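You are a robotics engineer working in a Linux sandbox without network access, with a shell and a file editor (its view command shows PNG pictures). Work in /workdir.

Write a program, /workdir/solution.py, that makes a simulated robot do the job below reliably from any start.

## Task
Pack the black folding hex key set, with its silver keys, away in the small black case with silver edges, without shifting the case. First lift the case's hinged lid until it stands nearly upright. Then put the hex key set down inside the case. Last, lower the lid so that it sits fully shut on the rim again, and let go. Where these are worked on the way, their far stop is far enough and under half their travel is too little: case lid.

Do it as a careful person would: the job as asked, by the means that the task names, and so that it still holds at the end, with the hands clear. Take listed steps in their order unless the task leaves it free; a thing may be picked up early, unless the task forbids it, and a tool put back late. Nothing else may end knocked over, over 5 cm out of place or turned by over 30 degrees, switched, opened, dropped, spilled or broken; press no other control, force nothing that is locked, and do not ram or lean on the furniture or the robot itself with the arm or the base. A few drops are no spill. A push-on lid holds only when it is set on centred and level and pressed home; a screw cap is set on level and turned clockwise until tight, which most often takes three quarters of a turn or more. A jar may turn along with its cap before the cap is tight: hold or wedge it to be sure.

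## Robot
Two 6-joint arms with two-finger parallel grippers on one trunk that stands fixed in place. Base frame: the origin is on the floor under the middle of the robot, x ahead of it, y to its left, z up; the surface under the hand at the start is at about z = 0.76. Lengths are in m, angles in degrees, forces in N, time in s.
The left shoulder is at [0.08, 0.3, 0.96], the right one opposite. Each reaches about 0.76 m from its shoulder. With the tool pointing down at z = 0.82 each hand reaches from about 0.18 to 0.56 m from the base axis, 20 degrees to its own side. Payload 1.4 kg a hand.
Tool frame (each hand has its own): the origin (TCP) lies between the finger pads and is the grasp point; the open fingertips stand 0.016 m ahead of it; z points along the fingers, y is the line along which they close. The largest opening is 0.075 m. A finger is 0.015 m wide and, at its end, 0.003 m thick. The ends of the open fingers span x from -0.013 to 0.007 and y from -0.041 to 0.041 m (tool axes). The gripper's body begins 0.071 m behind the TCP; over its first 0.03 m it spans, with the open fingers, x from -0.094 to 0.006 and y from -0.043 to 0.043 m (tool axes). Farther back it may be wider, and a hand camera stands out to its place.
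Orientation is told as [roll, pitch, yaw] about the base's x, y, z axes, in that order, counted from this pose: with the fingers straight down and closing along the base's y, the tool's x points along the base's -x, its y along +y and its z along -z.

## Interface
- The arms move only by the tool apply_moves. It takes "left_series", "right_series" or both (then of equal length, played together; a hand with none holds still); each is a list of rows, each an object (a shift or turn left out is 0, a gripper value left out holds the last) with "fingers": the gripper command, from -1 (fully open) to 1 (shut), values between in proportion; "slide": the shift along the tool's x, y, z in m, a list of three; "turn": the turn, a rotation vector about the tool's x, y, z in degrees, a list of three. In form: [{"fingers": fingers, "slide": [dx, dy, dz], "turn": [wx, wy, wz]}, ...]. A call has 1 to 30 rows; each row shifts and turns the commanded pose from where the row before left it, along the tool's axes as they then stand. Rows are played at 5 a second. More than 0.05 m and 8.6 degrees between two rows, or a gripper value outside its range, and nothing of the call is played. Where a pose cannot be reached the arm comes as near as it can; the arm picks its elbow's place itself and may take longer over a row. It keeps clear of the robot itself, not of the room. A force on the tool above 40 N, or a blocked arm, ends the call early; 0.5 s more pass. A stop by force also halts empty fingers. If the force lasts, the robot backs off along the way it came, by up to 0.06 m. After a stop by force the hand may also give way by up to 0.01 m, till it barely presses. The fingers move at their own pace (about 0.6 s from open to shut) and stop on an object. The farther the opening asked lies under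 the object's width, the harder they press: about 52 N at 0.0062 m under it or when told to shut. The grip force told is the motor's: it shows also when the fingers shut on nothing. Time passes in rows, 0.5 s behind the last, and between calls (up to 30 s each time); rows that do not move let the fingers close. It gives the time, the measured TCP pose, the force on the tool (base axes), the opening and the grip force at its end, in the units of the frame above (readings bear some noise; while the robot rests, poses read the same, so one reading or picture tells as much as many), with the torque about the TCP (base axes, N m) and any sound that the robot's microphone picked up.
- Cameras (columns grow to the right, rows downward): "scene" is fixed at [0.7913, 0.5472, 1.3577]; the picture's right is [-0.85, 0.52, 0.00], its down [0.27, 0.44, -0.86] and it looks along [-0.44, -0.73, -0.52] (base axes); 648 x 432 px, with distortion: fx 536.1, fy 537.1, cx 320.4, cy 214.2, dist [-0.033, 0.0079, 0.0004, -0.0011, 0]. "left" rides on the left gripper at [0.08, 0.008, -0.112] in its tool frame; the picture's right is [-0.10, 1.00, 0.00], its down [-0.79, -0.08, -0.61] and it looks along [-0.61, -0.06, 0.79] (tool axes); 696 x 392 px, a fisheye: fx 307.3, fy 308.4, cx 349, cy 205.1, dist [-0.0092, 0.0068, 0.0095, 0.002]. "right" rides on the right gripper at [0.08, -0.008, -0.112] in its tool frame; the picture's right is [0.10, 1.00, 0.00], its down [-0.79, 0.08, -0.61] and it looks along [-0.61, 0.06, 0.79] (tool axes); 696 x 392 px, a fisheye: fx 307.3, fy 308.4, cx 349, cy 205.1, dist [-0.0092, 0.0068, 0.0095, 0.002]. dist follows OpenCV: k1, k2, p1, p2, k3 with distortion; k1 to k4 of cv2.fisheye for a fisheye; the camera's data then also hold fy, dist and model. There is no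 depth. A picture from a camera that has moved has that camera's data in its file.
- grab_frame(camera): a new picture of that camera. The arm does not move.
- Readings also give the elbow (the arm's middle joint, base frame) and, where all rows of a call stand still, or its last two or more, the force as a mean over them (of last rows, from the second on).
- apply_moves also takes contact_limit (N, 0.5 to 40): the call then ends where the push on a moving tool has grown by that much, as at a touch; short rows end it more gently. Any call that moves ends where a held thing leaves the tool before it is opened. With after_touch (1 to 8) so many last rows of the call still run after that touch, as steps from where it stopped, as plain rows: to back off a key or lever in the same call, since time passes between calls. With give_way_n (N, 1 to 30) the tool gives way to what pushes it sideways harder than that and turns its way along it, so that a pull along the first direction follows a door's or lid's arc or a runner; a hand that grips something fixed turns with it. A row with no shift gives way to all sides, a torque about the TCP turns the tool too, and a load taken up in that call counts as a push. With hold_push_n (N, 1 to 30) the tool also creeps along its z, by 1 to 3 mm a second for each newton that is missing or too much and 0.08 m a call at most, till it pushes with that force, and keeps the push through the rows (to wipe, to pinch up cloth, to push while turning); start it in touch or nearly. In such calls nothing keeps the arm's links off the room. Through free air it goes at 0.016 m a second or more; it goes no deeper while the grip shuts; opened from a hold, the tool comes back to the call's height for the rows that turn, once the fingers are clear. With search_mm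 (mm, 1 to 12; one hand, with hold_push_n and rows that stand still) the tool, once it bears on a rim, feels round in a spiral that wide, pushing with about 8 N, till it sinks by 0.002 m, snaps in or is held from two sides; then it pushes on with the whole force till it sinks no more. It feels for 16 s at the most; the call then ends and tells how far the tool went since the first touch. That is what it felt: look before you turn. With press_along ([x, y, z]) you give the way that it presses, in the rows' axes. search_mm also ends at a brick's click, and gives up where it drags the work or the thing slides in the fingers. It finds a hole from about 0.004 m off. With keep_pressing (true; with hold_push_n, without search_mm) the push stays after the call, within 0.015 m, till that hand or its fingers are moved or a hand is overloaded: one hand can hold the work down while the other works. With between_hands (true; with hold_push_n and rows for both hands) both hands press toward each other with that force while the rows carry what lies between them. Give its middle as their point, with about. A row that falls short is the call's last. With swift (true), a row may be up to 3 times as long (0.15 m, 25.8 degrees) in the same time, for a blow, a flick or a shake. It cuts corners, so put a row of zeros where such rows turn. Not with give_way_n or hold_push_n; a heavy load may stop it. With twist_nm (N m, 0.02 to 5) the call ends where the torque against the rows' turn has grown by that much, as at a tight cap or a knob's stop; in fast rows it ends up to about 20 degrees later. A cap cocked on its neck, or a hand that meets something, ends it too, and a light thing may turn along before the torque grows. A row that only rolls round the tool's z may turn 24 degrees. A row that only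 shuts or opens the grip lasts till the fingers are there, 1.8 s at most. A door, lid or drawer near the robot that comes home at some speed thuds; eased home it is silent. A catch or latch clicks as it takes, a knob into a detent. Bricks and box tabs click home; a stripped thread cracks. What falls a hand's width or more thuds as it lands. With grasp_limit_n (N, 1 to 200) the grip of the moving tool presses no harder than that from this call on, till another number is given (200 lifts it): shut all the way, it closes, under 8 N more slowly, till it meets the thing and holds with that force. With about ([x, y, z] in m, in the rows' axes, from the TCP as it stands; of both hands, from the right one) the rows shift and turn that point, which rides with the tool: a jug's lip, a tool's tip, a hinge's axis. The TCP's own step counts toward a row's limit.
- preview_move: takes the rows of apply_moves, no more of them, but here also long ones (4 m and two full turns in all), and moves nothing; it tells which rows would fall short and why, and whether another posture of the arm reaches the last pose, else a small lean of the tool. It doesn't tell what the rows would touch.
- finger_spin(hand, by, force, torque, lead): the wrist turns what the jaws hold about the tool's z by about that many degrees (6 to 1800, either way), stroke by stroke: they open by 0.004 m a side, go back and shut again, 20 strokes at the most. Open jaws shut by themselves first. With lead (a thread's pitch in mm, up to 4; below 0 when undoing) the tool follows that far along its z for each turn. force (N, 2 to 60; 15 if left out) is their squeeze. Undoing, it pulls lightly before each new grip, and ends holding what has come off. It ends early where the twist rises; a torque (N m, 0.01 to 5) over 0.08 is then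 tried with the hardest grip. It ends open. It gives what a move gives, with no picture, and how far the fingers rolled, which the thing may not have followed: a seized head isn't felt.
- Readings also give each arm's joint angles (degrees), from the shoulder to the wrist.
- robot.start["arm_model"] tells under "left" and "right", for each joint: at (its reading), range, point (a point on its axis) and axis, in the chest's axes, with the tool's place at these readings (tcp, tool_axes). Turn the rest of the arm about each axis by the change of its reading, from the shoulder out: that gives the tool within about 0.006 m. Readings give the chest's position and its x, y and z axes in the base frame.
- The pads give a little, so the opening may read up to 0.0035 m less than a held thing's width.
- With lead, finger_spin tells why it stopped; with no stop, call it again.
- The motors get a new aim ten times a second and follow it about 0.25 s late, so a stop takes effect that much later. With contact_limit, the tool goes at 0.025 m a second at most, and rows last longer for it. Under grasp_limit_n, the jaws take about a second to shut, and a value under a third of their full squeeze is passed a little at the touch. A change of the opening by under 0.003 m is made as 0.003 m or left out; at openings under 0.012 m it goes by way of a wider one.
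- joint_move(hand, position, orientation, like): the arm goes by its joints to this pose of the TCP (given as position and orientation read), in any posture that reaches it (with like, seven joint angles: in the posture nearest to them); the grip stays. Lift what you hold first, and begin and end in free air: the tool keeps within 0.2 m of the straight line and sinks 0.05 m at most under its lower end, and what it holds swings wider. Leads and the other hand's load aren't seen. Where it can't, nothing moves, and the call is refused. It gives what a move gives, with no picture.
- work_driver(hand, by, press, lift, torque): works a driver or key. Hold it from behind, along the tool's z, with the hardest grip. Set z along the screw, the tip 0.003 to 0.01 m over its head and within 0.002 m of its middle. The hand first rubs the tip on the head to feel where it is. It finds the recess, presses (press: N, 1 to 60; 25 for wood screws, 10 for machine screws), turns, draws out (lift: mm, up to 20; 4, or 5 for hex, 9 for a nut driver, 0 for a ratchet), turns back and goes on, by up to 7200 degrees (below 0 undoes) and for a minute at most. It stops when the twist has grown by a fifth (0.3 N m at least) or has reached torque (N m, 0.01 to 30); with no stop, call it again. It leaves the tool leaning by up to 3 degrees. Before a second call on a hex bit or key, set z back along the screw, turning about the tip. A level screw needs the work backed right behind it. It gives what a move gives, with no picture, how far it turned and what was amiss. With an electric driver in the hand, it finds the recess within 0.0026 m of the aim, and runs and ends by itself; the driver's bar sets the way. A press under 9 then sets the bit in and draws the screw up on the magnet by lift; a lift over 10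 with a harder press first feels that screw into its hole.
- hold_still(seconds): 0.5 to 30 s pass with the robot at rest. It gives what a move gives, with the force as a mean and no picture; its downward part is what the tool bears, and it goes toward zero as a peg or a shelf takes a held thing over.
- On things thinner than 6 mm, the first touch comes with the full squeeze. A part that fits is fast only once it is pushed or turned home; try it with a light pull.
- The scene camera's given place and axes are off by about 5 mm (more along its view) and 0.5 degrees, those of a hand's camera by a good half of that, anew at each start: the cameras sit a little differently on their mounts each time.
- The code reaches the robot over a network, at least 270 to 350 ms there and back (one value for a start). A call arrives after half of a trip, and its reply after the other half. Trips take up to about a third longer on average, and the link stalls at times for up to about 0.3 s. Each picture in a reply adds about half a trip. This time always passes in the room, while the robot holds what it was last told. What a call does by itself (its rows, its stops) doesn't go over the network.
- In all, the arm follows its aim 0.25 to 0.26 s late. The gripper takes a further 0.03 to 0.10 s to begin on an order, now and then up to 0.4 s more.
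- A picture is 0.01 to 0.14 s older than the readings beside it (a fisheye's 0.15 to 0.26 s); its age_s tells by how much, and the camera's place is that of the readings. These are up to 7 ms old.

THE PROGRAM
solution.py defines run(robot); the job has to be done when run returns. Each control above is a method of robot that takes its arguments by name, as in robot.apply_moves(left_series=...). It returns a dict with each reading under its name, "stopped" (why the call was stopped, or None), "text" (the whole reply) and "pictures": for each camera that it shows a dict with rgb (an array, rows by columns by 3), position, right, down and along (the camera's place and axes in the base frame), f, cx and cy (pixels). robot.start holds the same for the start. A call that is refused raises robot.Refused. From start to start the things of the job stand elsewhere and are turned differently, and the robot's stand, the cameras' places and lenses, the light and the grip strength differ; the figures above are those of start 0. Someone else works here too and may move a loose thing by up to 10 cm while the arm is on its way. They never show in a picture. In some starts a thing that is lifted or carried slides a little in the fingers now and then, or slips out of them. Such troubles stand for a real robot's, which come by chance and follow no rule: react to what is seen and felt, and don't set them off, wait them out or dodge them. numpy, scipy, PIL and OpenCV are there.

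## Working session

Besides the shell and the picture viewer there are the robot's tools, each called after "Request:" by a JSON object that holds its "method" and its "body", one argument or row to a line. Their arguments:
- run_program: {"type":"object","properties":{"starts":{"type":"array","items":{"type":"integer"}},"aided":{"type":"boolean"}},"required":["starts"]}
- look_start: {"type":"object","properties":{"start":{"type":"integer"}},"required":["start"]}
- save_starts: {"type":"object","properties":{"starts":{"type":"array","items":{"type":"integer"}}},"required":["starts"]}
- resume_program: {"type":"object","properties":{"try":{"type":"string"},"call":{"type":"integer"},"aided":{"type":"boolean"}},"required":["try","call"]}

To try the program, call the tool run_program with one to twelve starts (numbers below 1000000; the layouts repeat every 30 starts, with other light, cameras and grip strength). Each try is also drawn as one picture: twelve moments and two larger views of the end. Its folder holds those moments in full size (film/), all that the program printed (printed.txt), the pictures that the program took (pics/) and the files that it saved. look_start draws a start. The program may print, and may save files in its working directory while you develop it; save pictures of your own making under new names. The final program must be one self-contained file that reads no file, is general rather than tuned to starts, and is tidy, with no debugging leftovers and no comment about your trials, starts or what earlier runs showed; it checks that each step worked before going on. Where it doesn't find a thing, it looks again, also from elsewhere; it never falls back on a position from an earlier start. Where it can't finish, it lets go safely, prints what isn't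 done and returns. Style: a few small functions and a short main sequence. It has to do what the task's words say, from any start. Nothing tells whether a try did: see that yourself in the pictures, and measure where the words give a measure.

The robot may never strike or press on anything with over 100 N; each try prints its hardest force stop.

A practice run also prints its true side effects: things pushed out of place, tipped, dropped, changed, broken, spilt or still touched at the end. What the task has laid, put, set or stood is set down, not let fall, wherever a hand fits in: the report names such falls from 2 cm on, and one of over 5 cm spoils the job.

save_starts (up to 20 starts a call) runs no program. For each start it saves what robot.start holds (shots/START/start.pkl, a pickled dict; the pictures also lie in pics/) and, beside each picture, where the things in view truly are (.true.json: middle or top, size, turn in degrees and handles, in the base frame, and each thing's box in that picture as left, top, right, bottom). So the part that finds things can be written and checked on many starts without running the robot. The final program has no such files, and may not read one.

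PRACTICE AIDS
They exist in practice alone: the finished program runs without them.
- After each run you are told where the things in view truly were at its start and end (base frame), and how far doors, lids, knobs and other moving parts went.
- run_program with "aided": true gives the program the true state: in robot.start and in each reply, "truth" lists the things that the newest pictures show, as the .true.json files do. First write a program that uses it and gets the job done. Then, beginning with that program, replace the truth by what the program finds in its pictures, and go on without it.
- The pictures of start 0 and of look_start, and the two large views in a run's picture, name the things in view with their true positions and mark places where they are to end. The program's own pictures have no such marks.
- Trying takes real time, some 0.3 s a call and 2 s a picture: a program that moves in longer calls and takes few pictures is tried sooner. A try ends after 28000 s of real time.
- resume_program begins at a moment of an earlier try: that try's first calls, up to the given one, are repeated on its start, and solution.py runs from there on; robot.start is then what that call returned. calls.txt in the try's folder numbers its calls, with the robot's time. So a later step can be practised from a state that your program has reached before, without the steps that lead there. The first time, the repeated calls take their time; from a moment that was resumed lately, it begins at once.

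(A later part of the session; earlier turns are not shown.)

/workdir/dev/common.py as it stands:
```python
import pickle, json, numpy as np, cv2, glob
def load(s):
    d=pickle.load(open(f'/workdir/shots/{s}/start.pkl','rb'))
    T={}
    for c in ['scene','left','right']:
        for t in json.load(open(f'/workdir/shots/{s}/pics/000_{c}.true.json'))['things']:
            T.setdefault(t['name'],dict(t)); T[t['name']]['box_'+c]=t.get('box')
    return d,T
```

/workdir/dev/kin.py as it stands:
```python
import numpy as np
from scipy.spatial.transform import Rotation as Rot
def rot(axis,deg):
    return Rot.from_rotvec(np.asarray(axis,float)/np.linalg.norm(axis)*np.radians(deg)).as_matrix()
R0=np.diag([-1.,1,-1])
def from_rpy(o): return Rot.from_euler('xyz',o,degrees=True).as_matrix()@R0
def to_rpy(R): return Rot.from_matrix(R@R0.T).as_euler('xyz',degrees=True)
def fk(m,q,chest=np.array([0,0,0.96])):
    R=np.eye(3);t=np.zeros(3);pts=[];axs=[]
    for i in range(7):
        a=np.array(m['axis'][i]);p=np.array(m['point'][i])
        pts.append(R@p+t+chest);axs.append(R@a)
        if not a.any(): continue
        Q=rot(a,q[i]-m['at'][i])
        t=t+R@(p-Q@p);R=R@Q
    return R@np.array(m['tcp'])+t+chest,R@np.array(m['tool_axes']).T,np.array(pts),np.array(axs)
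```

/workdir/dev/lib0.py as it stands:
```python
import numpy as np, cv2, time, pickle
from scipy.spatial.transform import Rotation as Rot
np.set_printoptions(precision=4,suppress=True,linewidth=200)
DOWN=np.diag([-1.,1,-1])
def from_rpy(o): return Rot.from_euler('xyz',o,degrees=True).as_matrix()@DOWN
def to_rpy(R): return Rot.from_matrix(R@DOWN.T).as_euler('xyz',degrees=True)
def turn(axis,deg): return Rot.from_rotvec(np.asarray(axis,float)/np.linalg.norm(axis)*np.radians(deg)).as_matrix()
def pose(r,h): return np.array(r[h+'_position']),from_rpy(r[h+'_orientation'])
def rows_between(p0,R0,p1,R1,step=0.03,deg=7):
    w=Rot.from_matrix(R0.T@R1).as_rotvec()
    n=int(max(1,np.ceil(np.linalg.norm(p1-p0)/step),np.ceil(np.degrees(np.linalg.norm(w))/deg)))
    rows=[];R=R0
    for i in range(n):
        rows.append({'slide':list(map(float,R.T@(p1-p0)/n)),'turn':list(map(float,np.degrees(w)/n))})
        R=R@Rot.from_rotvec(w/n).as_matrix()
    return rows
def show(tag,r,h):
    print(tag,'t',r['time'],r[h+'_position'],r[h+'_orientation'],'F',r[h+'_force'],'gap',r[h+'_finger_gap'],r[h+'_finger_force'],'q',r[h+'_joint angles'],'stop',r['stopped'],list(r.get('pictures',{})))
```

Request:
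{"method": "run_program", "body": {
  "starts": [16],
  "aided": true
}}

```text
start 16: the program crashed; ended at 8 s after 8 calls; force stops 0; side effects: none; picture: runs/003_start16/film.png
truly, at the start (base frame, m): case lid middle [0.442, -0.029, 0.861], turned to -0.0 degrees (shut 0.0, open 88.0); folding hex key set middle [0.308, -0.088, 0.77], turned -167.0 degrees; instrument case middle [0.442, -0.029, 0.805], turned -71.0 degrees; cycle key middle [0.412, -0.321, 0.82], slid to -0.0 (shut 0.0, open 0.003); close key middle [0.435, -0.298, 0.82], slid to -0.0 (shut 0.0, open 0.003); mode switch middle [0.385, -0.351, 0.823], slid to 0.0 (shut 0.0, open 0.016); open key middle [0.458, -0.274, 0.82], slid to -0.0 (shut 0.0, open 0.003); driver power switch middle [0.414, -0.38, 0.823], slid to 0.0 (shut 0.0, open 0.016); claw driver middle [0.431, -0.332, 0.788], turned -135.0 degrees; wooden test cylinder middle [0.583, -0.378, 0.815], turned -135.0 degrees; steel base plate middle [0.284, -0.456, 0.766], turned -135.0 degrees; printed wedge middle [0.241, -0.169, 0.764], turned -135.0 degrees; thinnest hex key middle [0.295, -0.1, 0.782], turned to 17.0 degrees (shut 0.0, open 180.0); thin hex key middle [0.298, -0.095, 0.782], turned to 13.0 degrees (shut 0.0, open 180.0); thick hex key middle [0.3, -0.089, 0.781], turned to 9.0 degrees (shut 0.0, open 180.0); thickest hex key middle [0.302, -0.082, 0.779], turned to 3.8 degrees (shut 0.0, open 180.0)
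truly, at the end (base frame, m): case lid middle [0.442, -0.029, 0.861], turned to -0.0 degrees (shut 0.0, open 88.0); folding hex key set middle [0.308, -0.088, 0.77], turned -167.0 degrees; instrument case middle [0.442, -0.029, 0.805], turned -71.0 degrees; cycle key middle [0.412, -0.321, 0.82], slid to -0.0 (shut 0.0, open 0.003); mode switch middle [0.385, -0.351, 0.823], slid to 0.0 (shut 0.0, open 0.016); close key middle [0.435, -0.298, 0.82], slid to -0.0 (shut 0.0, open 0.003); open key middle [0.458, -0.274, 0.82], slid to -0.0 (shut 0.0, open 0.003); driver power switch middle [0.414, -0.38, 0.823], slid to 0.0 (shut 0.0, open 0.016); claw driver middle [0.431, -0.332, 0.788], turned -135.0 degrees; wooden test cylinder middle [0.583, -0.378, 0.815], turned -135.0 degrees; socket middle [0.54, 0.073, 0.774], turned -135.0 degrees; driver mains cord middle [0.631, -0.451, 0.917]; steel base plate middle [0.284, -0.456, 0.766], turned -135.0 degrees; printed wedge middle [0.241, -0.169, 0.764], turned -135.0 degrees; thinnest hex key middle [0.295, -0.1, 0.782], turned to 17.0 degrees (shut 0.0, open 180.0); thin hex key middle [0.298, -0.095, 0.782], turned to 13.0 degrees (shut 0.0, open 180.0)
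truly, parts that move: case lid turns from 0 (shut) to 88 (open) degrees: -0 at the start, -0 to -0 on the way, -0 at the end; cycle key slides from 0 (shut) to 3 (open) mm: -0 at the start, -0 to -0 on the way, -0 at the end; close key slides from 0 (shut) to 3 (open) mm: -0 at the start, -0 to -0 on the way, -0 at the end; mode switch slides from 0 (shut) to 16 (open) mm: 0 at the start, 0 to 0 on the way, 0 at the end; open key slides from 0 (shut) to 3 (open) mm: -0 at the start, -0 to -0 on the way, -0 at the end; driver power switch slides from 0 (shut) to 16 (open) mm: 0 at the start, 0 to 0 on the way, 0 at the end; thinnest hex key turns from 0 (shut) to 180 (open) degrees: 17 at the start, 17 to 17 on the way, 17 at the end; thin hex key turns from 0 (shut) to 180 (open) degrees: 13 at the start, 13 to 13 on the way, 13 at the end
n': [0.0, 0.016]}, {'name': 'close key', 'centre': [0.435, -0.298, 0.82], 'moves': 'slides', 'axis': [0.0, 0.0, -1.0], 'now': -0.0, 'shut_open': [0.0, 0.003]}, {'name': 'open key', 'centre': [0.458, -0.274, 0.82], 'moves': 'slides', 'axis': [0.0, 0.0, -1.0], 'now': -0.0, 'shut_open': [0.0, 0.003]}, {'name': 'driver power switch', 'centre': [0.414, -0.38, 0.823], 'handles': [[0.414, -0.38, 0.825]], 'moves': 'slides', 'axis': [-0.71, -0.71, 0.0], 'now': 0.0, 'shut_open': [0.0, 0.016]}, {'name': 'claw driver', 'centre': [0.431, -0.332, 0.788], 'size': [0.17, 0.11, 0.056], 'yaw': -135.0, 'tilt': 0, 'foot_top_z': [0.76, 0.816]}, {'name': 'wooden test cylinder', 'centre': [0.583, -0.378, 0.815], 'size': [0.072, 0.072, 0.11], 'yaw': -135.0, 'tilt': 0, 'foot_top_z': [0.76, 0.87]}, {'name': 'socket', 'centre': [0.54, 0.073, 0.774], 'size': [0.019, 0.018, 0.028], 'yaw': -135.0, 'tilt': 0, 'foot_top_z': [0.76, 0.788]}, {'name': 'driver mains cord',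 'centre': [0.631, -0.451, 0.917], 'corners': [[0.7, -0.46, 1.219], [0.7, -0.46, 1.219], [0.442, -0.4, 0.78], [0.442, -0.4, 0.78]], 'top_z': 1.22}, {'name': 'steel base plate', 'centre': [0.284, -0.456, 0.766], 'size': [0.2, 0.13, 0.012], 'yaw': -135.0, 'tilt': 0, 'foot_top_z': [0.76, 0.772]}, {'name': 'printed wedge', 'centre': [0.241, -0.169, 0.764], 'size': [0.026, 0.016, 0.009], 'yaw': -135.0, 'tilt': 0, 'foot_top_z': [0.76, 0.769]}, {'name': 'thinnest hex key', 'centre': [0.295, -0.1, 0.782], 'handles': [[0.309, -0.097, 0.787]], 'moves': 'turns', 'axis': [0.22, -0.98, 0.0], 'pivot': [0.274, -0.105, 0.771], 'now': 17.0, 'shut_open': [0.0, 180.0]}, {'name': 'thin hex key', 'centre': [0.298, -0.095, 0.782], 'handles': [[0.313, -0.092, 0.786]], 'moves': 'turns', 'axis': [0.22, -0.98, 0.0], 'pivot': [0.273, -0.101, 0.771], 'now': 13.0, 'shut_open': [0.0, 180.0]}], 'pictures': {}}
Traceback (most recent call last):
  File "solution.py", line 33, in run
    r=robot.joint_move(hand=h,position=[0.40,-0.05,0.97],orientation=[0,0,20]); show('jm',r,h); print(r['text'],time.time()-t)
Refused: it found no way there; nothing moved
```

```bash
cd /workdir; ls runs/003_start16 runs/003_start16/*/; cat runs/003_start16/calls.txt; cut -c1-900 runs/003_start16/printed.txt | head -70
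```

```text
runs/003_start16:
calls.txt
film
film.png
pics
printed.txt
solution.py

runs/003_start16/film/:
00_0s.png
01_0s.png
02_0s.png
03_5s.png
04_5s.png
05_5s.png
06_5s.png
07_5s.png
08_5s.png
09_8s.png
10_8s.png
11_8s.png

runs/003_start16/pics/:
000_left.json
000_left.png
000_right.json
000_right.png
000_scene.json
000_scene.png
1 1.5 s apply_moves
2 2.8 s apply_moves
3 4.1 s apply_moves
4 5.2 s apply_moves
5 6.3 s apply_moves
6 7.3 s apply_moves
7 7.7 s preview_move
dict_keys(['stopped', 'text', 'time', 'left_position', 'left_orientation', 'left_force', 'left_wrist_torque', 'left_finger_gap', 'left_finger_force', 'left_joint angles', 'left_elbow', 'right_position', 'right_orientation', 'right_force', 'right_wrist_torque', 'right_finger_gap', 'right_finger_force', 'right_joint angles', 'right_elbow', 'chest position', 'chest axes', 'truth', 'pictures', 'arm_model'])
[{'name': 'case lid', 'centre': [0.442, -0.029, 0.861], 'handles': [[0.391, -0.004, 0.867]], 'moves': 'turns', 'axis': [-0.32, 0.95, 0.0], 'pivot': [0.477, -0.017, 0.85], 'now': -0.0, 'shut_open': [0.0, 88.0]}, {'name': 'folding hex key set', 'centre': [0.308, -0.088, 0.77], 'size': [0.094, 0.031, 0.021], 'yaw': -167.0, 'tilt': 0, 'foot_top_z': [0.76, 0.781]}]
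up t 1.5 [0.3947, -0.3017, 1.0022] [0.4, 0.9, 0.0] F [-5.4, 1.1, -2.9] gap 0.0749 0.0 q [-0.4, 25.6, 0.0, 68.1, 87.1, 89.6, -0.4] stop None []
time: 1.5
left_position: [0.395, 0.3007, 0.8872]
left_orientation: [-0.4, 0.4, 0.0]
left_force: [-0.2, 0.2, -0.1]
left_wrist_torque: [-0.02, -0.03, 0.01]
left_finger_gap: 0.0749
left_finger_force: 0.1
left_joint angles: [-0.3, 26.6, 0.0, 93.0, 60.8, 89.6, -0.3]
left_elbow: [0.1981, 0.3009, 1.196]
right_position: [0.3947, -0.3017, 1.0022]
right_orientation: [0.4, 0.9, 0.0]
right_force: [-5.4, 1.1, -2.9]
right_wrist_torque: [-0.02, -0.04, -0.02]
right_finger_gap: 0.0749
right_finger_force: 0.0
right_joint angles: [-0.4, 25.6, 0.0, 68.1, 87.1, 89.6, -0.4]
right_elbow: [0.1941, -0.3009, 1.1981]
right joints allow a turn about the tool's z of: [120.0, -120.0]
chest position: [0.0001, -0.0001, 0.96]
chest axes: [[1.0, 0.0, 0.0], [0.0, 1.0, 0.0], [0.0, 0.0, 1.0]] 1.037430763244629
still t 2.8 [0.3948, -0.3017, 1.0024] [0.4, 0.8, 0.0] F [-2.8, 0.8, -1.3] gap 0.0749 0.2 q [-0.4, 25.6, 0.0, 68.1, 87.1, 89.6, -0.4] stop None []
still t 4.1 [0.3949, -0.3017, 1.0024] [0.4, 0.8, 0.0] F [-2.4, 0.0, -2.1] gap 0.0749 0.0 q [-0.4, 25.6, 0.0, 68.1, 87.1, 89.6, -0.4] stop None []
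2mm t 5.2 [0.3947, -0.3018, 1.0024] [0.4, 0.8, -0.1] F [3.0, 0.9, 1.3] gap 0.0749 0.1 q [-0.5, 25.5, 0.0, 68.2, 87.0, 89.6, -0.4] stop None []
2mm t 6.3 [0.3927, -0.3015, 1.0019] [0.4, 1.1, 0.0] F [5.9, -0.5, 0.9] gap 0.0749 0.1 q [-0.4, 25.2, 0.0, 68.9, 87.0, 89.6, -0.4] stop None []
2mm t 7.3 [0.3901, -0.3012, 1.0023] [0.4, 1.1, 0.0] F [6.9, -0.3, 1.8] gap 0.0749 0.0 q [-0.4, 24.6, 0.0, 69.6, 86.9, 89.6, -0.4] stop None []
{'stopped': None, 'text': 'right hand would fall short: row 1 (row 1: joint 4 at its end (1 is at the shoulder); short by 0.387 m and 0.0 degrees; no clear posture reaches the last pose from here)', 'right hand would fall short': 'row 1 (row 1: joint 4 at its end (1 is at the shoulder); short by 0.387 m and 0.0 degrees; no clear posture reaches the last pose from here)', 'truth': [{'name': 'case lid', 'centre': [0.442, -0.029, 0.861], 'handles': [[0.391, -0.004, 0.867]], 'moves': 'turns', 'axis': [-0.32, 0.95, 0.0], 'pivot': [0.477, -0.017, 0.85], 'now': -0.0, 'shut_open': [0.0, 88.0]}, {'name': 'folding hex key set', 'centre': [0.308, -0.088, 0.77], 'size': [0.094, 0.031, 0.021], 'yaw': -167.0, 'tilt': 0, 'foot_top_z': [0.76, 0.781]}, {'name': 'instrument case', 'centre': [0.442, -0.029, 0.805], 'size': [0.135, 0.075, 0.09], 'yaw': -71.0, 'tilt': 0, 'foot_top_z': [0.76, 0.849]}, {'name'
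Traceback (most recent call last):
  File "solution.py", line 33, in run
    r=robot.joint_move(hand=h,position=[0.40,-0.05,0.97],orientation=[0,0,20]); show('jm',r,h); print(r['text'],time.time()-t)
Refused: it found no way there; nothing moved
```

```bash
cd /workdir; cat >> dev/lib0.py <<'E'
BASE={'left':np.array([0.06,0.3,0.96]),'right':np.array([0.06,-0.3,0.96])}
def ik(h,p,R):
    """angles: base (ccw), shoulder, elbow, pitch, yaw, roll ; None if out of reach"""
    x,z=R[:,0],R[:,2]
    w=p-0.044*x-0.1663*z-BASE[h]
    a=np.arctan2(w[1],w[0]); e=np.array([np.cos(a),np.sin(a),0]); n=np.array([-e[1],e[0],0])
    yaw=np.arcsin(np.clip(z@n,-1,1)); pitch=np.arctan2(-z[2],z@e)
    r=w@e-0.074*np.cos(pitch)-0.02; dz=w[2]+0.074*np.sin(pitch)
    d=np.hypot(r,dz); L1,L2=0.264,0.2522
    if d>L1+L2: return None
    bend=np.arccos((d*d-L1*L1-L2*L2)/(2*L1*L2))
    sh=np.arctan2(r,dz)-np.arctan2(L2*np.sin(bend),L1+L2*np.cos(bend))
    el=np.degrees(bend)+13.76
    up=np.sin(pitch)*e+np.cos(pitch)*np.array([0,0,1.])
    x0=-up; y0=np.cross(z,x0)
    roll=np.degrees(np.arctan2(x@y0,x@x0))
    return np.array([np.degrees(a),np.degrees(sh),el,np.degrees(pitch-sh)-el+90,np.degrees(yaw),roll,d])
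E
python3 - <<'E'
import sys; sys.path.insert(0,'dev')
from common import *
from kin import fk
from lib0 import *
d,T=load(0)
for h in ['left','right']:
    for q in [[10,40,0,80,50,100,20],[-30,70,0,50,20,60,-70]]:
        p,R,_,_=fk(d['arm_model'][h],q); print(h,q,ik(h,p,R))
for z in [0.78,0.82,0.87,0.93,1.0,1.05]:
    o=[]
    for t in [0,15,30,45,60,75,90]:
        ok=[r for r in np.arange(0.1,0.85,0.005) if (q:=ik('right',np.array([0.06+r,-0.3,z]),from_rpy([0,-t,0]))) is not None and abs(q[3])<86 and q[6]<0.51 and q[2]<170]
        o.append(f'{t}: {min(ok):.2f}-{max(ok):.3f}' if ok else f'{t}: none')
    print(z,o)
E
```

```text
left [10, 40, 0, 80, 50, 100, 20] [-10.0023  40.022   79.9645  50.01    10.0026 -20.0011   0.4325]
left [-30, 70, 0, 50, 20, 60, -70] [ 29.9892  70.031   49.9318  20.0288 -29.9924  69.9914   0.4907]
right [10, 40, 0, 80, 50, 100, 20] [ 9.9971 40.0001 79.9943 50.0023 -9.9999 19.9965  0.4324]
right [-30, 70, 0, 50, 20, 60, -70] [-29.9954  70.015   49.9512  20.03    29.9962 -69.9941   0.4907]
0.78 ['0: 0.10-0.480', '15: 0.13-0.545', '30: 0.20-0.605', '45: 0.27-0.665', '60: 0.32-0.715', '75: 0.10-0.745', '90: 0.10-0.750']
0.82 ['0: 0.10-0.475', '15: 0.10-0.535', '30: 0.16-0.600', '45: 0.25-0.665', '60: 0.32-0.715', '75: 0.41-0.745', '90: 0.10-0.760']
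0.87 ['0: 0.10-0.460', '15: 0.10-0.525', '30: 0.10-0.590', '45: 0.10-0.655', '60: 0.29-0.710', '75: 0.35-0.750', '90: 0.10-0.765']
0.93 ['0: 0.10-0.425', '15: 0.10-0.500', '30: 0.10-0.570', '45: 0.10-0.635', '60: 0.13-0.695', '75: 0.15-0.745', '90: 0.41-0.770']
1.0 ['0: 0.11-0.335', '15: 0.10-0.460', '30: 0.10-0.530', '45: 0.10-0.605', '60: 0.13-0.675', '75: 0.15-0.725', '90: 0.17-0.760']
1.05 ['0: none', '15: 0.14-0.400', '30: 0.10-0.495', '45: 0.10-0.575', '60: 0.13-0.650', '75: 0.15-0.710', '90: 0.17-0.750']
```

```bash
cd /workdir; cat > dev/e1.py <<'E'
def jm(robot,h,p,o):
    print('ik',ik(h,np.array(p),from_rpy(o)))
    try:
        r=robot.joint_move(hand=h,position=p,orientation=o); show('jm',r,h); return r
    except robot.Refused as e: print('refused',p,o,e)
def run(robot):
    r=robot.start
    h='right'
    r=robot.apply_moves(right_series=[{'slide':[0,0,-0.02]}]*4); show('up',r,h)
    jm(robot,h,[0.37,-0.06,0.97],[0,-25,30])
    r=robot.grab_frame(camera='right'); print(r.keys())
    jm(robot,h,[0.365,-0.02,0.90],[0,-25,20])
    r=robot.grab_frame(camera='right')
    jm(robot,h,[0.36,-0.02,0.87],[0,-60,20])
    r=robot.grab_frame(camera='right')
    jm(robot,h,[0.37,-0.06,0.97],[0,-25,30])
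    jm(robot,h,[0.50,-0.1,1.02],[0,-90,30])
    r=robot.apply_moves(left_series=[{'slide':[0,0,-0.02]}]*4)
    jm(robot,'left',[0.40,0.03,1.06],[0,-45,-70])
    R=from_rpy([0,-90,10])
    for roll in [0,45,90,-45,-90]:
        o=to_rpy(R@turn([0,0,1],roll))
        jm(robot,h,[0.50,-0.12,1.02],list(map(float,o)))
        r=robot.grab_frame(camera='left')
        if roll in (0,90):
            robot.apply_moves(right_series=[{'fingers':0.17}]*4); r=robot.grab_frame(camera='left'); show('f',r,h)
            robot.apply_moves(right_series=[{'fingers':-1}]*4)
    r=robot.apply_moves(right_series=[{'fingers':0.17}]*3); show('f',r,h);robot.grab_frame(camera='right')
    r=robot.apply_moves(right_series=[{'fingers':1}]*3); show('f',r,h);robot.grab_frame(camera='right')
E
cat dev/lib0.py dev/e1.py > solution.py
```

```text
(no output)
```

Request:
{"method": "run_program", "body": {
  "starts": [16]
}}

```text
start 16: the program crashed; ended at 19 s after 15 calls; force stops 0; side effects: none; picture: runs/004_start16/film.png
truly, at the start (base frame, m): case lid middle [0.442, -0.029, 0.861], turned to -0.0 degrees (shut 0.0, open 88.0); folding hex key set middle [0.308, -0.088, 0.77], turned -167.0 degrees; instrument case middle [0.442, -0.029, 0.805], turned -71.0 degrees; cycle key middle [0.412, -0.321, 0.82], slid to -0.0 (shut 0.0, open 0.003); close key middle [0.435, -0.298, 0.82], slid to -0.0 (shut 0.0, open 0.003); mode switch middle [0.385, -0.351, 0.823], slid to 0.0 (shut 0.0, open 0.016); open key middle [0.458, -0.274, 0.82], slid to -0.0 (shut 0.0, open 0.003); driver power switch middle [0.414, -0.38, 0.823], slid to 0.0 (shut 0.0, open 0.016); claw driver middle [0.431, -0.332, 0.788], turned -135.0 degrees; wooden test cylinder middle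 [0.583, -0.378, 0.815], turned -135.0 degrees; steel base plate middle [0.284, -0.456, 0.766], turned -135.0 degrees; printed wedge middle [0.241, -0.169, 0.764], turned -135.0 degrees; thinnest hex key middle [0.295, -0.1, 0.782], turned to 17.0 degrees (shut 0.0, open 180.0); thin hex key middle [0.298, -0.095, 0.782], turned to 13.0 degrees (shut 0.0, open 180.0); thick hex key middle [0.3, -0.089, 0.781], turned to 9.0 degrees (shut 0.0, open 180.0); thickest hex key middle [0.302, -0.082, 0.779], turned to 3.8 degrees (shut 0.0, open 180.0)
truly, at the end (base frame, m): case lid middle [0.479, -0.072, 0.861], turned to -0.0 degrees (shut 0.0, open 88.0); folding hex key set middle [0.308, -0.088, 0.77], turned -167.0 degrees; instrument case middle [0.479, -0.073, 0.805], turned -71.0 degrees; open key middle [0.458, -0.274, 0.82], slid to -0.0 (shut 0.0, open 0.003); close key middle [0.435, -0.298, 0.82], slid to -0.0 (shut 0.0, open 0.003); cycle key middle [0.412, -0.321, 0.82], slid to -0.0 (shut 0.0, open 0.003); thickest hex key middle [0.302, -0.082, 0.779], turned to 3.8 degrees (shut 0.0, open 180.0); thick hex key middle [0.3, -0.089, 0.781], turned to 9.0 degrees (shut 0.0, open 180.0); thin hex key middle [0.298, -0.095, 0.782], turned to 13.0 degrees (shut 0.0, open 180.0); thinnest hex key middle [0.295, -0.1, 0.782], turned to 17.0 degrees (shut 0.0, open 180.0); socket middle [0.54, 0.073, 0.774], turned -135.0 degrees; mode switch middle [0.385, -0.351, 0.823], slid to 0.0 (shut 0.0, open 0.016); claw driver middle [0.431, -0.332, 0.788], turned -135.0 degrees; wooden test cylinder middle [0.583, -0.378, 0.815], turned -135.0 degrees; printed wedge middle [0.241, -0.169, 0.764], turned -135.0 degrees; driver mains cord middle [0.631, -0.451,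 0.917]
truly, parts that move: case lid turns from 0 (shut) to 88 (open) degrees: -0 at the start, -0 to -0 on the way, -0 at the end; cycle key slides from 0 (shut) to 3 (open) mm: -0 at the start, -0 to -0 on the way, -0 at the end; close key slides from 0 (shut) to 3 (open) mm: -0 at the start, -0 to -0 on the way, -0 at the end; mode switch slides from 0 (shut) to 16 (open) mm: 0 at the start, 0 to 0 on the way, 0 at the end; open key slides from 0 (shut) to 3 (open) mm: -0 at the start, -0 to -0 on the way, -0 at the end; driver power switch slides from 0 (shut) to 16 (open) mm: 0 at the start, 0 to 0 on the way, 0 at the end; thinnest hex key turns from 0 (shut) to 180 (open) degrees: 17 at the start, 17 to 17 on the way, 17 at the end; thin hex key turns from 0 (shut) to 180 (open) degrees: 13 at the start, 13 to 13 on the way, 13 at the end
 -3.5377  7.6187  0.3968]
jm t 3.0 [0.3726, -0.0587, 0.9686] [0.0, -24.8, 30.3] F [2.8, 0.7, 0.4] gap 0.0749 0.2 q [38.3, 13.6, 0.0, 92.7, 49.0, 93.3, 7.3] stop None []
dict_keys(['stopped', 'text', 'taken', 'pictures'])
ik [ 44.2835  21.0025  98.6459  37.3237 -10.009   22.2396   0.381 ]
jm t 4.8 [0.3647, -0.02, 0.9032] [0.3, -25.0, 20.3] F [-2.0, -3.2, 1.1] gap 0.0749 0.1 q [44.2, 20.6, 0.0, 98.4, 37.7, 99.6, 21.8] stop None []
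ik [ 52.122   11.047  140.2902 -27.0546 -27.4185  17.428    0.2325]
jm t 6.9 [0.3609, -0.0184, 0.8689] [0.5, -59.7, 19.7] F [2.7, 3.9, -0.7] gap 0.0749 0.1 q [52.0, 11.5, 0.0, 139.7, -26.6, 117.0, 17.6] stop None []
ik [38.3956 12.9087 93.3099 49.017  -3.5377  7.6187  0.3968]
jm t 9.1 [0.368, -0.0616, 0.9675] [-0.4, -24.8, 30.0] F [-3.3, -2.0, -2.6] gap 0.0749 0.1 q [38.5, 12.6, 0.0, 94.2, 48.7, 94.0, 7.7] stop None []
ik [ 21.5436   6.0983 136.6008 -52.6991   8.4564  -0.       0.2472]
jm t 10.8 [0.5013, -0.0985, 1.0173] [44.4, -89.4, -14.4] F [5.2, 1.4, -0.8] gap 0.0749 0.0 q [21.7, 6.6, 0.0, 136.2, -52.4, 81.7, 0.4] stop None []
ik [-31.2995  10.9501  81.8732  49.2073 -26.2391  29.532    0.4277]
jm t 14.0 [0.4014, 0.0282, 1.0592] [-0.5, -45.1, -69.6] F [3.1, -1.3, 2.5] gap 0.0749 0.0 q [31.3, 11.5, 0.0, 81.4, 49.2, 63.6, -29.3] stop None []
ik [ 28.6829   5.4233 137.3671 -52.7903 -18.6829   0.       0.2441]
jm t 15.3 [0.5023, -0.1198, 1.0188] [30.7, -89.6, -20.7] F [4.6, 1.2, -1.8] gap 0.0749 0.0 q [28.5, 5.8, 0.0, 136.8, -52.3, 108.5, 0.3] stop None []
Traceback (most recent call last):
  File "solution.py", line 61, in run
    robot.apply_moves(right_series=[{'fingers':0.17}]*4); r=robot.grab_frame(camera='left'); show('f',r,h)
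                                                                                             ~~~~^^^^^^^^^
  File "solution.py", line 18, in show
    print(tag,'t',r['time'],r[h+'_position'],r[h+'_orientation'],'F',r[h+'_force'],'gap',r[h+'_finger_gap'],r[h+'_finger_force'],'q',r[h+'_joint angles'],'stop',r['stopped'],list(r.get('pictures',{})))
                  ~^^^^^^^^
KeyError: 'time'
```

```bash
cd /workdir; cat > dev/mont.py <<'E'
import sys,cv2,numpy as np
out=sys.argv[1];cols=int(sys.argv[2]);sc=float(sys.argv[3]);fs=sys.argv[4:]
ims=[]
for f in fs:
    im=cv2.imread(f); im=cv2.resize(im,None,fx=sc,fy=sc,interpolation=cv2.INTER_CUBIC if sc>1 else cv2.INTER_AREA)
    cv2.putText(im,'/'.join(f.split('/')[-3:]).replace('/pics','').replace('.png',''),(5,15),0,0.5,(0,255,0),1); ims.append(im)
H=max(i.shape[0] for i in ims);W=max(i.shape[1] for i in ims)
ims=[cv2.copyMakeBorder(i,0,H-i.shape[0],0,W-i.shape[1],0) for i in ims]
while len(ims)%cols: ims.append(ims[0]*0)
cv2.imwrite(out,np.vstack([np.hstack(ims[i:i+cols]) for i in range(0,len(ims),cols)]))
E
ls runs/004_start16/pics; cat runs/004_start16/calls.txt | head -5; python3 dev/mont.py viz/a.png 2 1.3 $(ls runs/004_start16/pics/*.png | tail -n +4)
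```

```text
000_left.json
000_left.png
000_right.json
000_right.png
000_scene.json
000_scene.png
003_right.json
003_right.png
005_right.json
005_right.png
008_right.json
008_right.png
015_left.json
015_left.png
018_left.json
018_left.png
1 1.5 s apply_moves
2 3.0 s joint_move
3 3.4 s grab_frame
4 4.8 s joint_move
5 5.2 s grab_frame
```

View /workdir/viz/a.png

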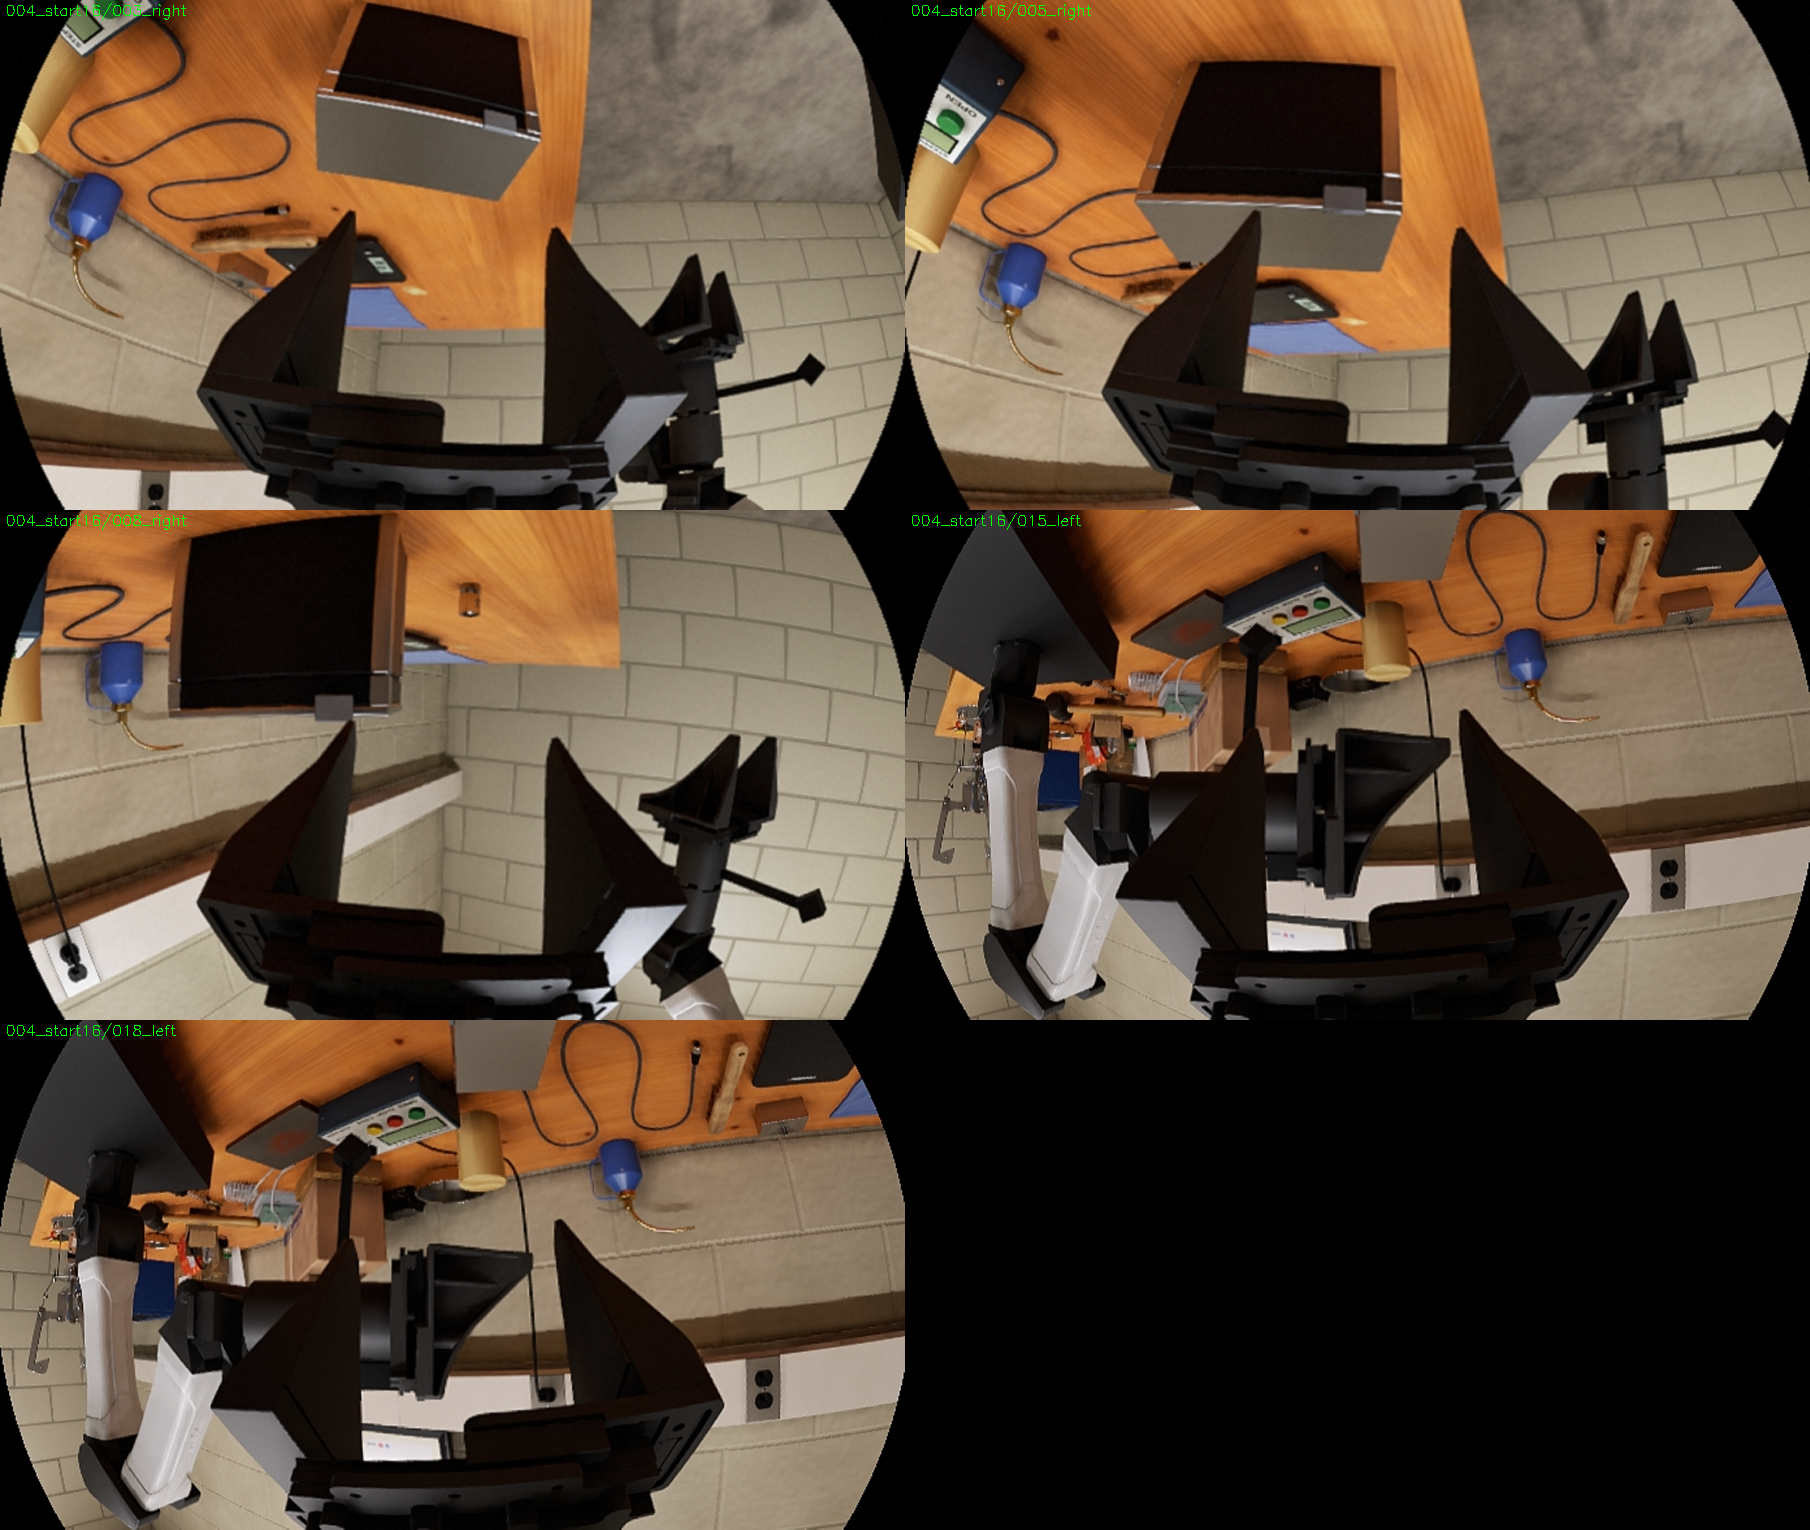

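```bash
cd /workdir; cat > dev/e1.py <<'E'
import warnings; warnings.simplefilter('ignore')
def jm(robot,h,p,R):
    o=[float(v) for v in to_rpy(R)]
    try:
        r=robot.joint_move(hand=h,position=[float(v) for v in p],orientation=o); return r
    except robot.Refused as e: print('refused',p,o,e,ik(h,np.array(p),R))
def run(robot):
    r=robot.apply_moves(right_series=[{'slide':[0,0,-0.02]}]*4,left_series=[{'slide':[0,0,-0.02]}]*4)
    jm(robot,'right',[0.55,-0.25,1.05],from_rpy([0,-85,0]))
    r=jm(robot,'left',[0.47,0.10,1.14],from_rpy([0,-80,-80]))
    c=robot.grab_frame(camera='left')['pictures']['left']
    d=c['along']*np.cos(0.36)-c['down']*np.sin(0.36)
    P=c['position']+0.25*d; print(P)
    log=[]
    for roll in [0,45,90,-45,-90]:
        R=from_rpy([0,-90,10])@turn([0,0,1],roll)
        p=P+0.04*R[:,2]+0.044*R[:,0]
        jm(robot,'right',p,R)
        for f in ([-1,0.17] if roll in (90,-90) else [0.17]):
            r=robot.apply_moves(right_series=[{'fingers':f}]*4)
            c=robot.grab_frame(camera='left')['pictures']['left']
            log.append((r,c))
    robot.grab_frame(camera='right')
    robot.apply_moves(right_series=[{'fingers':1}]*4);robot.grab_frame(camera='right')
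    pickle.dump(log,open('grip.pkl','wb'))
E
cat dev/lib0.py dev/e1.py > solution.py
```

```text
(no output)
```

Request:
{"method": "run_program", "body": {
  "starts": [14]
}}

```text
start 14: the program ran to its end; ended at 30 s after 26 calls; force stops 0; side effects: none; picture: runs/005_start14/film.png
truly, at the start (base frame, m): case lid middle [0.649, 0.075, 0.861], turned to -0.0 degrees (shut 0.0, open 88.0); folding hex key set middle [0.665, 0.285, 0.77], turned 20.0 degrees; instrument case middle [0.649, 0.075, 0.805], turned -71.0 degrees; mode switch middle [0.42, -0.315, 0.823], slid to 0.0 (shut 0.0, open 0.016); cycle key middle [0.447, -0.286, 0.82], slid to -0.0 (shut 0.0, open 0.003); driver power switch middle [0.45, -0.345, 0.823], slid to 0.0 (shut 0.0, open 0.016); close key middle [0.47, -0.262, 0.82], slid to -0.0 (shut 0.0, open 0.003); claw driver middle [0.467, -0.297, 0.788], turned -135.0 degrees; open key middle [0.494, -0.239, 0.82], slid to -0.0 (shut 0.0, open 0.003); steel base plate middle [0.319, -0.421, 0.766], turned -135.0 degrees; wooden test cylinder middle [0.619, -0.343, 0.815], turned -135.0 degrees; printed wedge middle [0.276, -0.134, 0.764], turned -135.0 degrees; flat mailer middle [0.403, -0.576, 0.781], turned -107.0 degrees; thickest hex key middle [0.672, 0.28, 0.779], turned to 3.8 degrees (shut 0.0, open 180.0); thick hex key middle [0.673, 0.287, 0.781], turned to 9.0 degrees (shut 0.0, open 180.0); driver mains cord middle [0.667, -0.416, 0.917]
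truly, at the end (base frame, m): case lid middle [0.649, 0.075, 0.861], turned to -0.0 degrees (shut 0.0, open 88.0); folding hex key set middle [0.665, 0.285, 0.77], turned 20.0 degrees; instrument case middle [0.649, 0.075, 0.805], turned -71.0 degrees; open key middle [0.494, -0.239, 0.82], slid to -0.0 (shut 0.0, open 0.003); close key middle [0.47, -0.262, 0.82], slid to -0.0 (shut 0.0, open 0.003); cycle key middle [0.447, -0.286, 0.82], slid to -0.0 (shut 0.0, open 0.003); mode switch middle [0.42, -0.315, 0.823], slid to 0.0 (shut 0.0, open 0.016); claw driver middle [0.467, -0.297, 0.788], turned -135.0 degrees; driver power switch middle [0.45, -0.345, 0.823], slid to 0.0 (shut 0.0, open 0.016); wooden test cylinder middle [0.619, -0.343, 0.815], turned -135.0 degrees; driver mains cord middle [0.667, -0.416, 0.917]; printed wedge middle [0.276, -0.134, 0.764], turned -135.0 degrees; thickest hex key middle [0.672, 0.28, 0.779], turned to 3.8 degrees (shut 0.0, open 180.0); motor plug middle [0.814, -0.05, 0.768], turned -135.0 degrees; thick hex key middle [0.673, 0.287, 0.781], turned to 9.0 degrees (shut 0.0, open 180.0); thin hex key middle [0.674, 0.293, 0.782], turned to 13.0 degrees (shut 0.0, open 180.0)
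truly, parts that move: case lid turns from 0 (shut) to 88 (open) degrees: -0 at the start, -0 to -0 on the way, -0 at the end; mode switch slides from 0 (shut) to 16 (open) mm: 0 at the start, 0 to 0 on the way, 0 at the end; cycle key slides from 0 (shut) to 3 (open) mm: -0 at the start, -0 to -0 on the way, -0 at the end; driver power switch slides from 0 (shut) to 16 (open) mm: 0 at the start, 0 to 0 on the way, 0 at the end; close key slides from 0 (shut) to 3 (open) mm: -0 at the start, -0 to -0 on the way, -0 at the end; open key slides from 0 (shut) to 3 (open) mm: -0 at the start, -0 to -0 on the way, -0 at the end; thickest hex key turns from 0 (shut) to 180 (open) degrees: 3.8 at the start, 3.8 to 3.8 on the way, 3.8 at the end; thick hex key turns from 0 (shut) to 180 (open) degrees: 9 at the start, 9 to 9 on the way, 9 at the end
[ 0.4953 -0.0208  1.1098]
```

```bash
cd /workdir; ls runs/005_start14 runs/005_start14/pics | grep -v json | tr '\n' ' '; ls; cat >> dev/lib0.py <<'E'
def project(c,P):
    d=np.asarray(P,float)-c['position']
    x,y,z=d@c['right'],d@c['down'],d@c['along'];k=c['dist']
    if c['model']=='fisheye':
        r=np.hypot(x,y)+1e-12;t=np.arctan2(r,z);t2=t*t
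        s=t*(1+t2*(k[0]+t2*(k[1]+t2*(k[2]+t2*k[3]))))/r;u,v=x*s,y*s
    else:
        x,y=x/z,y/z;r2=x*x+y*y;g=1+r2*(k[0]+r2*(k[1]+r2*k[4]))
        u=x*g+2*k[2]*x*y+k[3]*(r2+2*x*x);v=y*g+k[2]*(r2+2*y*y)+2*k[3]*x*y
    return np.stack([c['cx']+c['f']*u,c['cy']+c['fy']*v],-1)
E
python3 - <<'E'
import sys; sys.path.insert(0,'dev')
from lib0 import *
import glob
log=pickle.load(open(glob.glob('runs/005_start14/**/grip.pkl',recursive=True)[0],'rb'))
ims=[]
for r,c in log:
    p,R=pose(r,'right')
    v=R.T@(c['position']-p+0.04*R[:,2]+0.044*R[:,0]); 
    # orthophoto on plane through the gripper
    g=np.mgrid[-0.11:0.11:0.0004,-0.2:0.04:0.0004]
    if abs(v[1])>abs(v[0])*1.5: P=np.stack([g[0]-0.03,0*g[0]+np.sign(v[1])*r['right_finger_gap']/2,g[1]],-1);t='xz';off=-0.03
    elif abs(v[0])>abs(v[1])*1.5: P=np.stack([0*g[0]+0.003,g[0],g[1]],-1);t='yz';off=0
    else: continue
    print(v,t,r['right_finger_gap'])
    uv=project(c,P@R.T+p).astype(np.float32)
    im=cv2.remap(c['rgb'][:,:,::-1].copy(),uv[...,0],uv[...,1],cv2.INTER_CUBIC)
    im=(255*(im/255.)**0.5).astype(np.uint8)
    for a in np.arange(-0.2,0.2,0.02):
        for b in np.arange(-0.2,0.04,0.02):
            cv2.circle(im,(int(round((b+0.2)/0.0004)),int(round((a-off+0.11)/0.0004))),3 if abs(a)+abs(b)<1e-6 else 1,(0,255,0),-1)
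    cv2.putText(im,t+str(np.round(v,2)),(5,20),0,0.6,(0,0,255),2)
    ims.append(im)
while len(ims)%3: ims.append(ims[0]*0)
cv2.imwrite('viz/a.png',np.vstack([np.hstack(ims[i:i+3]) for i in range(0,len(ims),3)]))
E
```

```text
runs/005_start14: calls.txt film film.png grip.pkl pics printed.txt solution.py  runs/005_start14/pics: 000_left.png 000_right.png 000_scene.png 004_left.png 008_left.png 012_left.png 015_left.png 018_left.png 021_left.png 025_left.png 027_left.png 028_right.png 031_right.png dev
pics
runs
shots
solution.py
start0
viz
[0.0293 0.2472 0.0094] xz 0.0316
[ 0.2483 -0.0299  0.0077] yz 0.0746
[ 0.2484 -0.0299  0.0071] yz 0.0308
[-0.2484  0.0316  0.0067] yz 0.0748
[-0.2482  0.0322  0.0066] yz 0.0308
```

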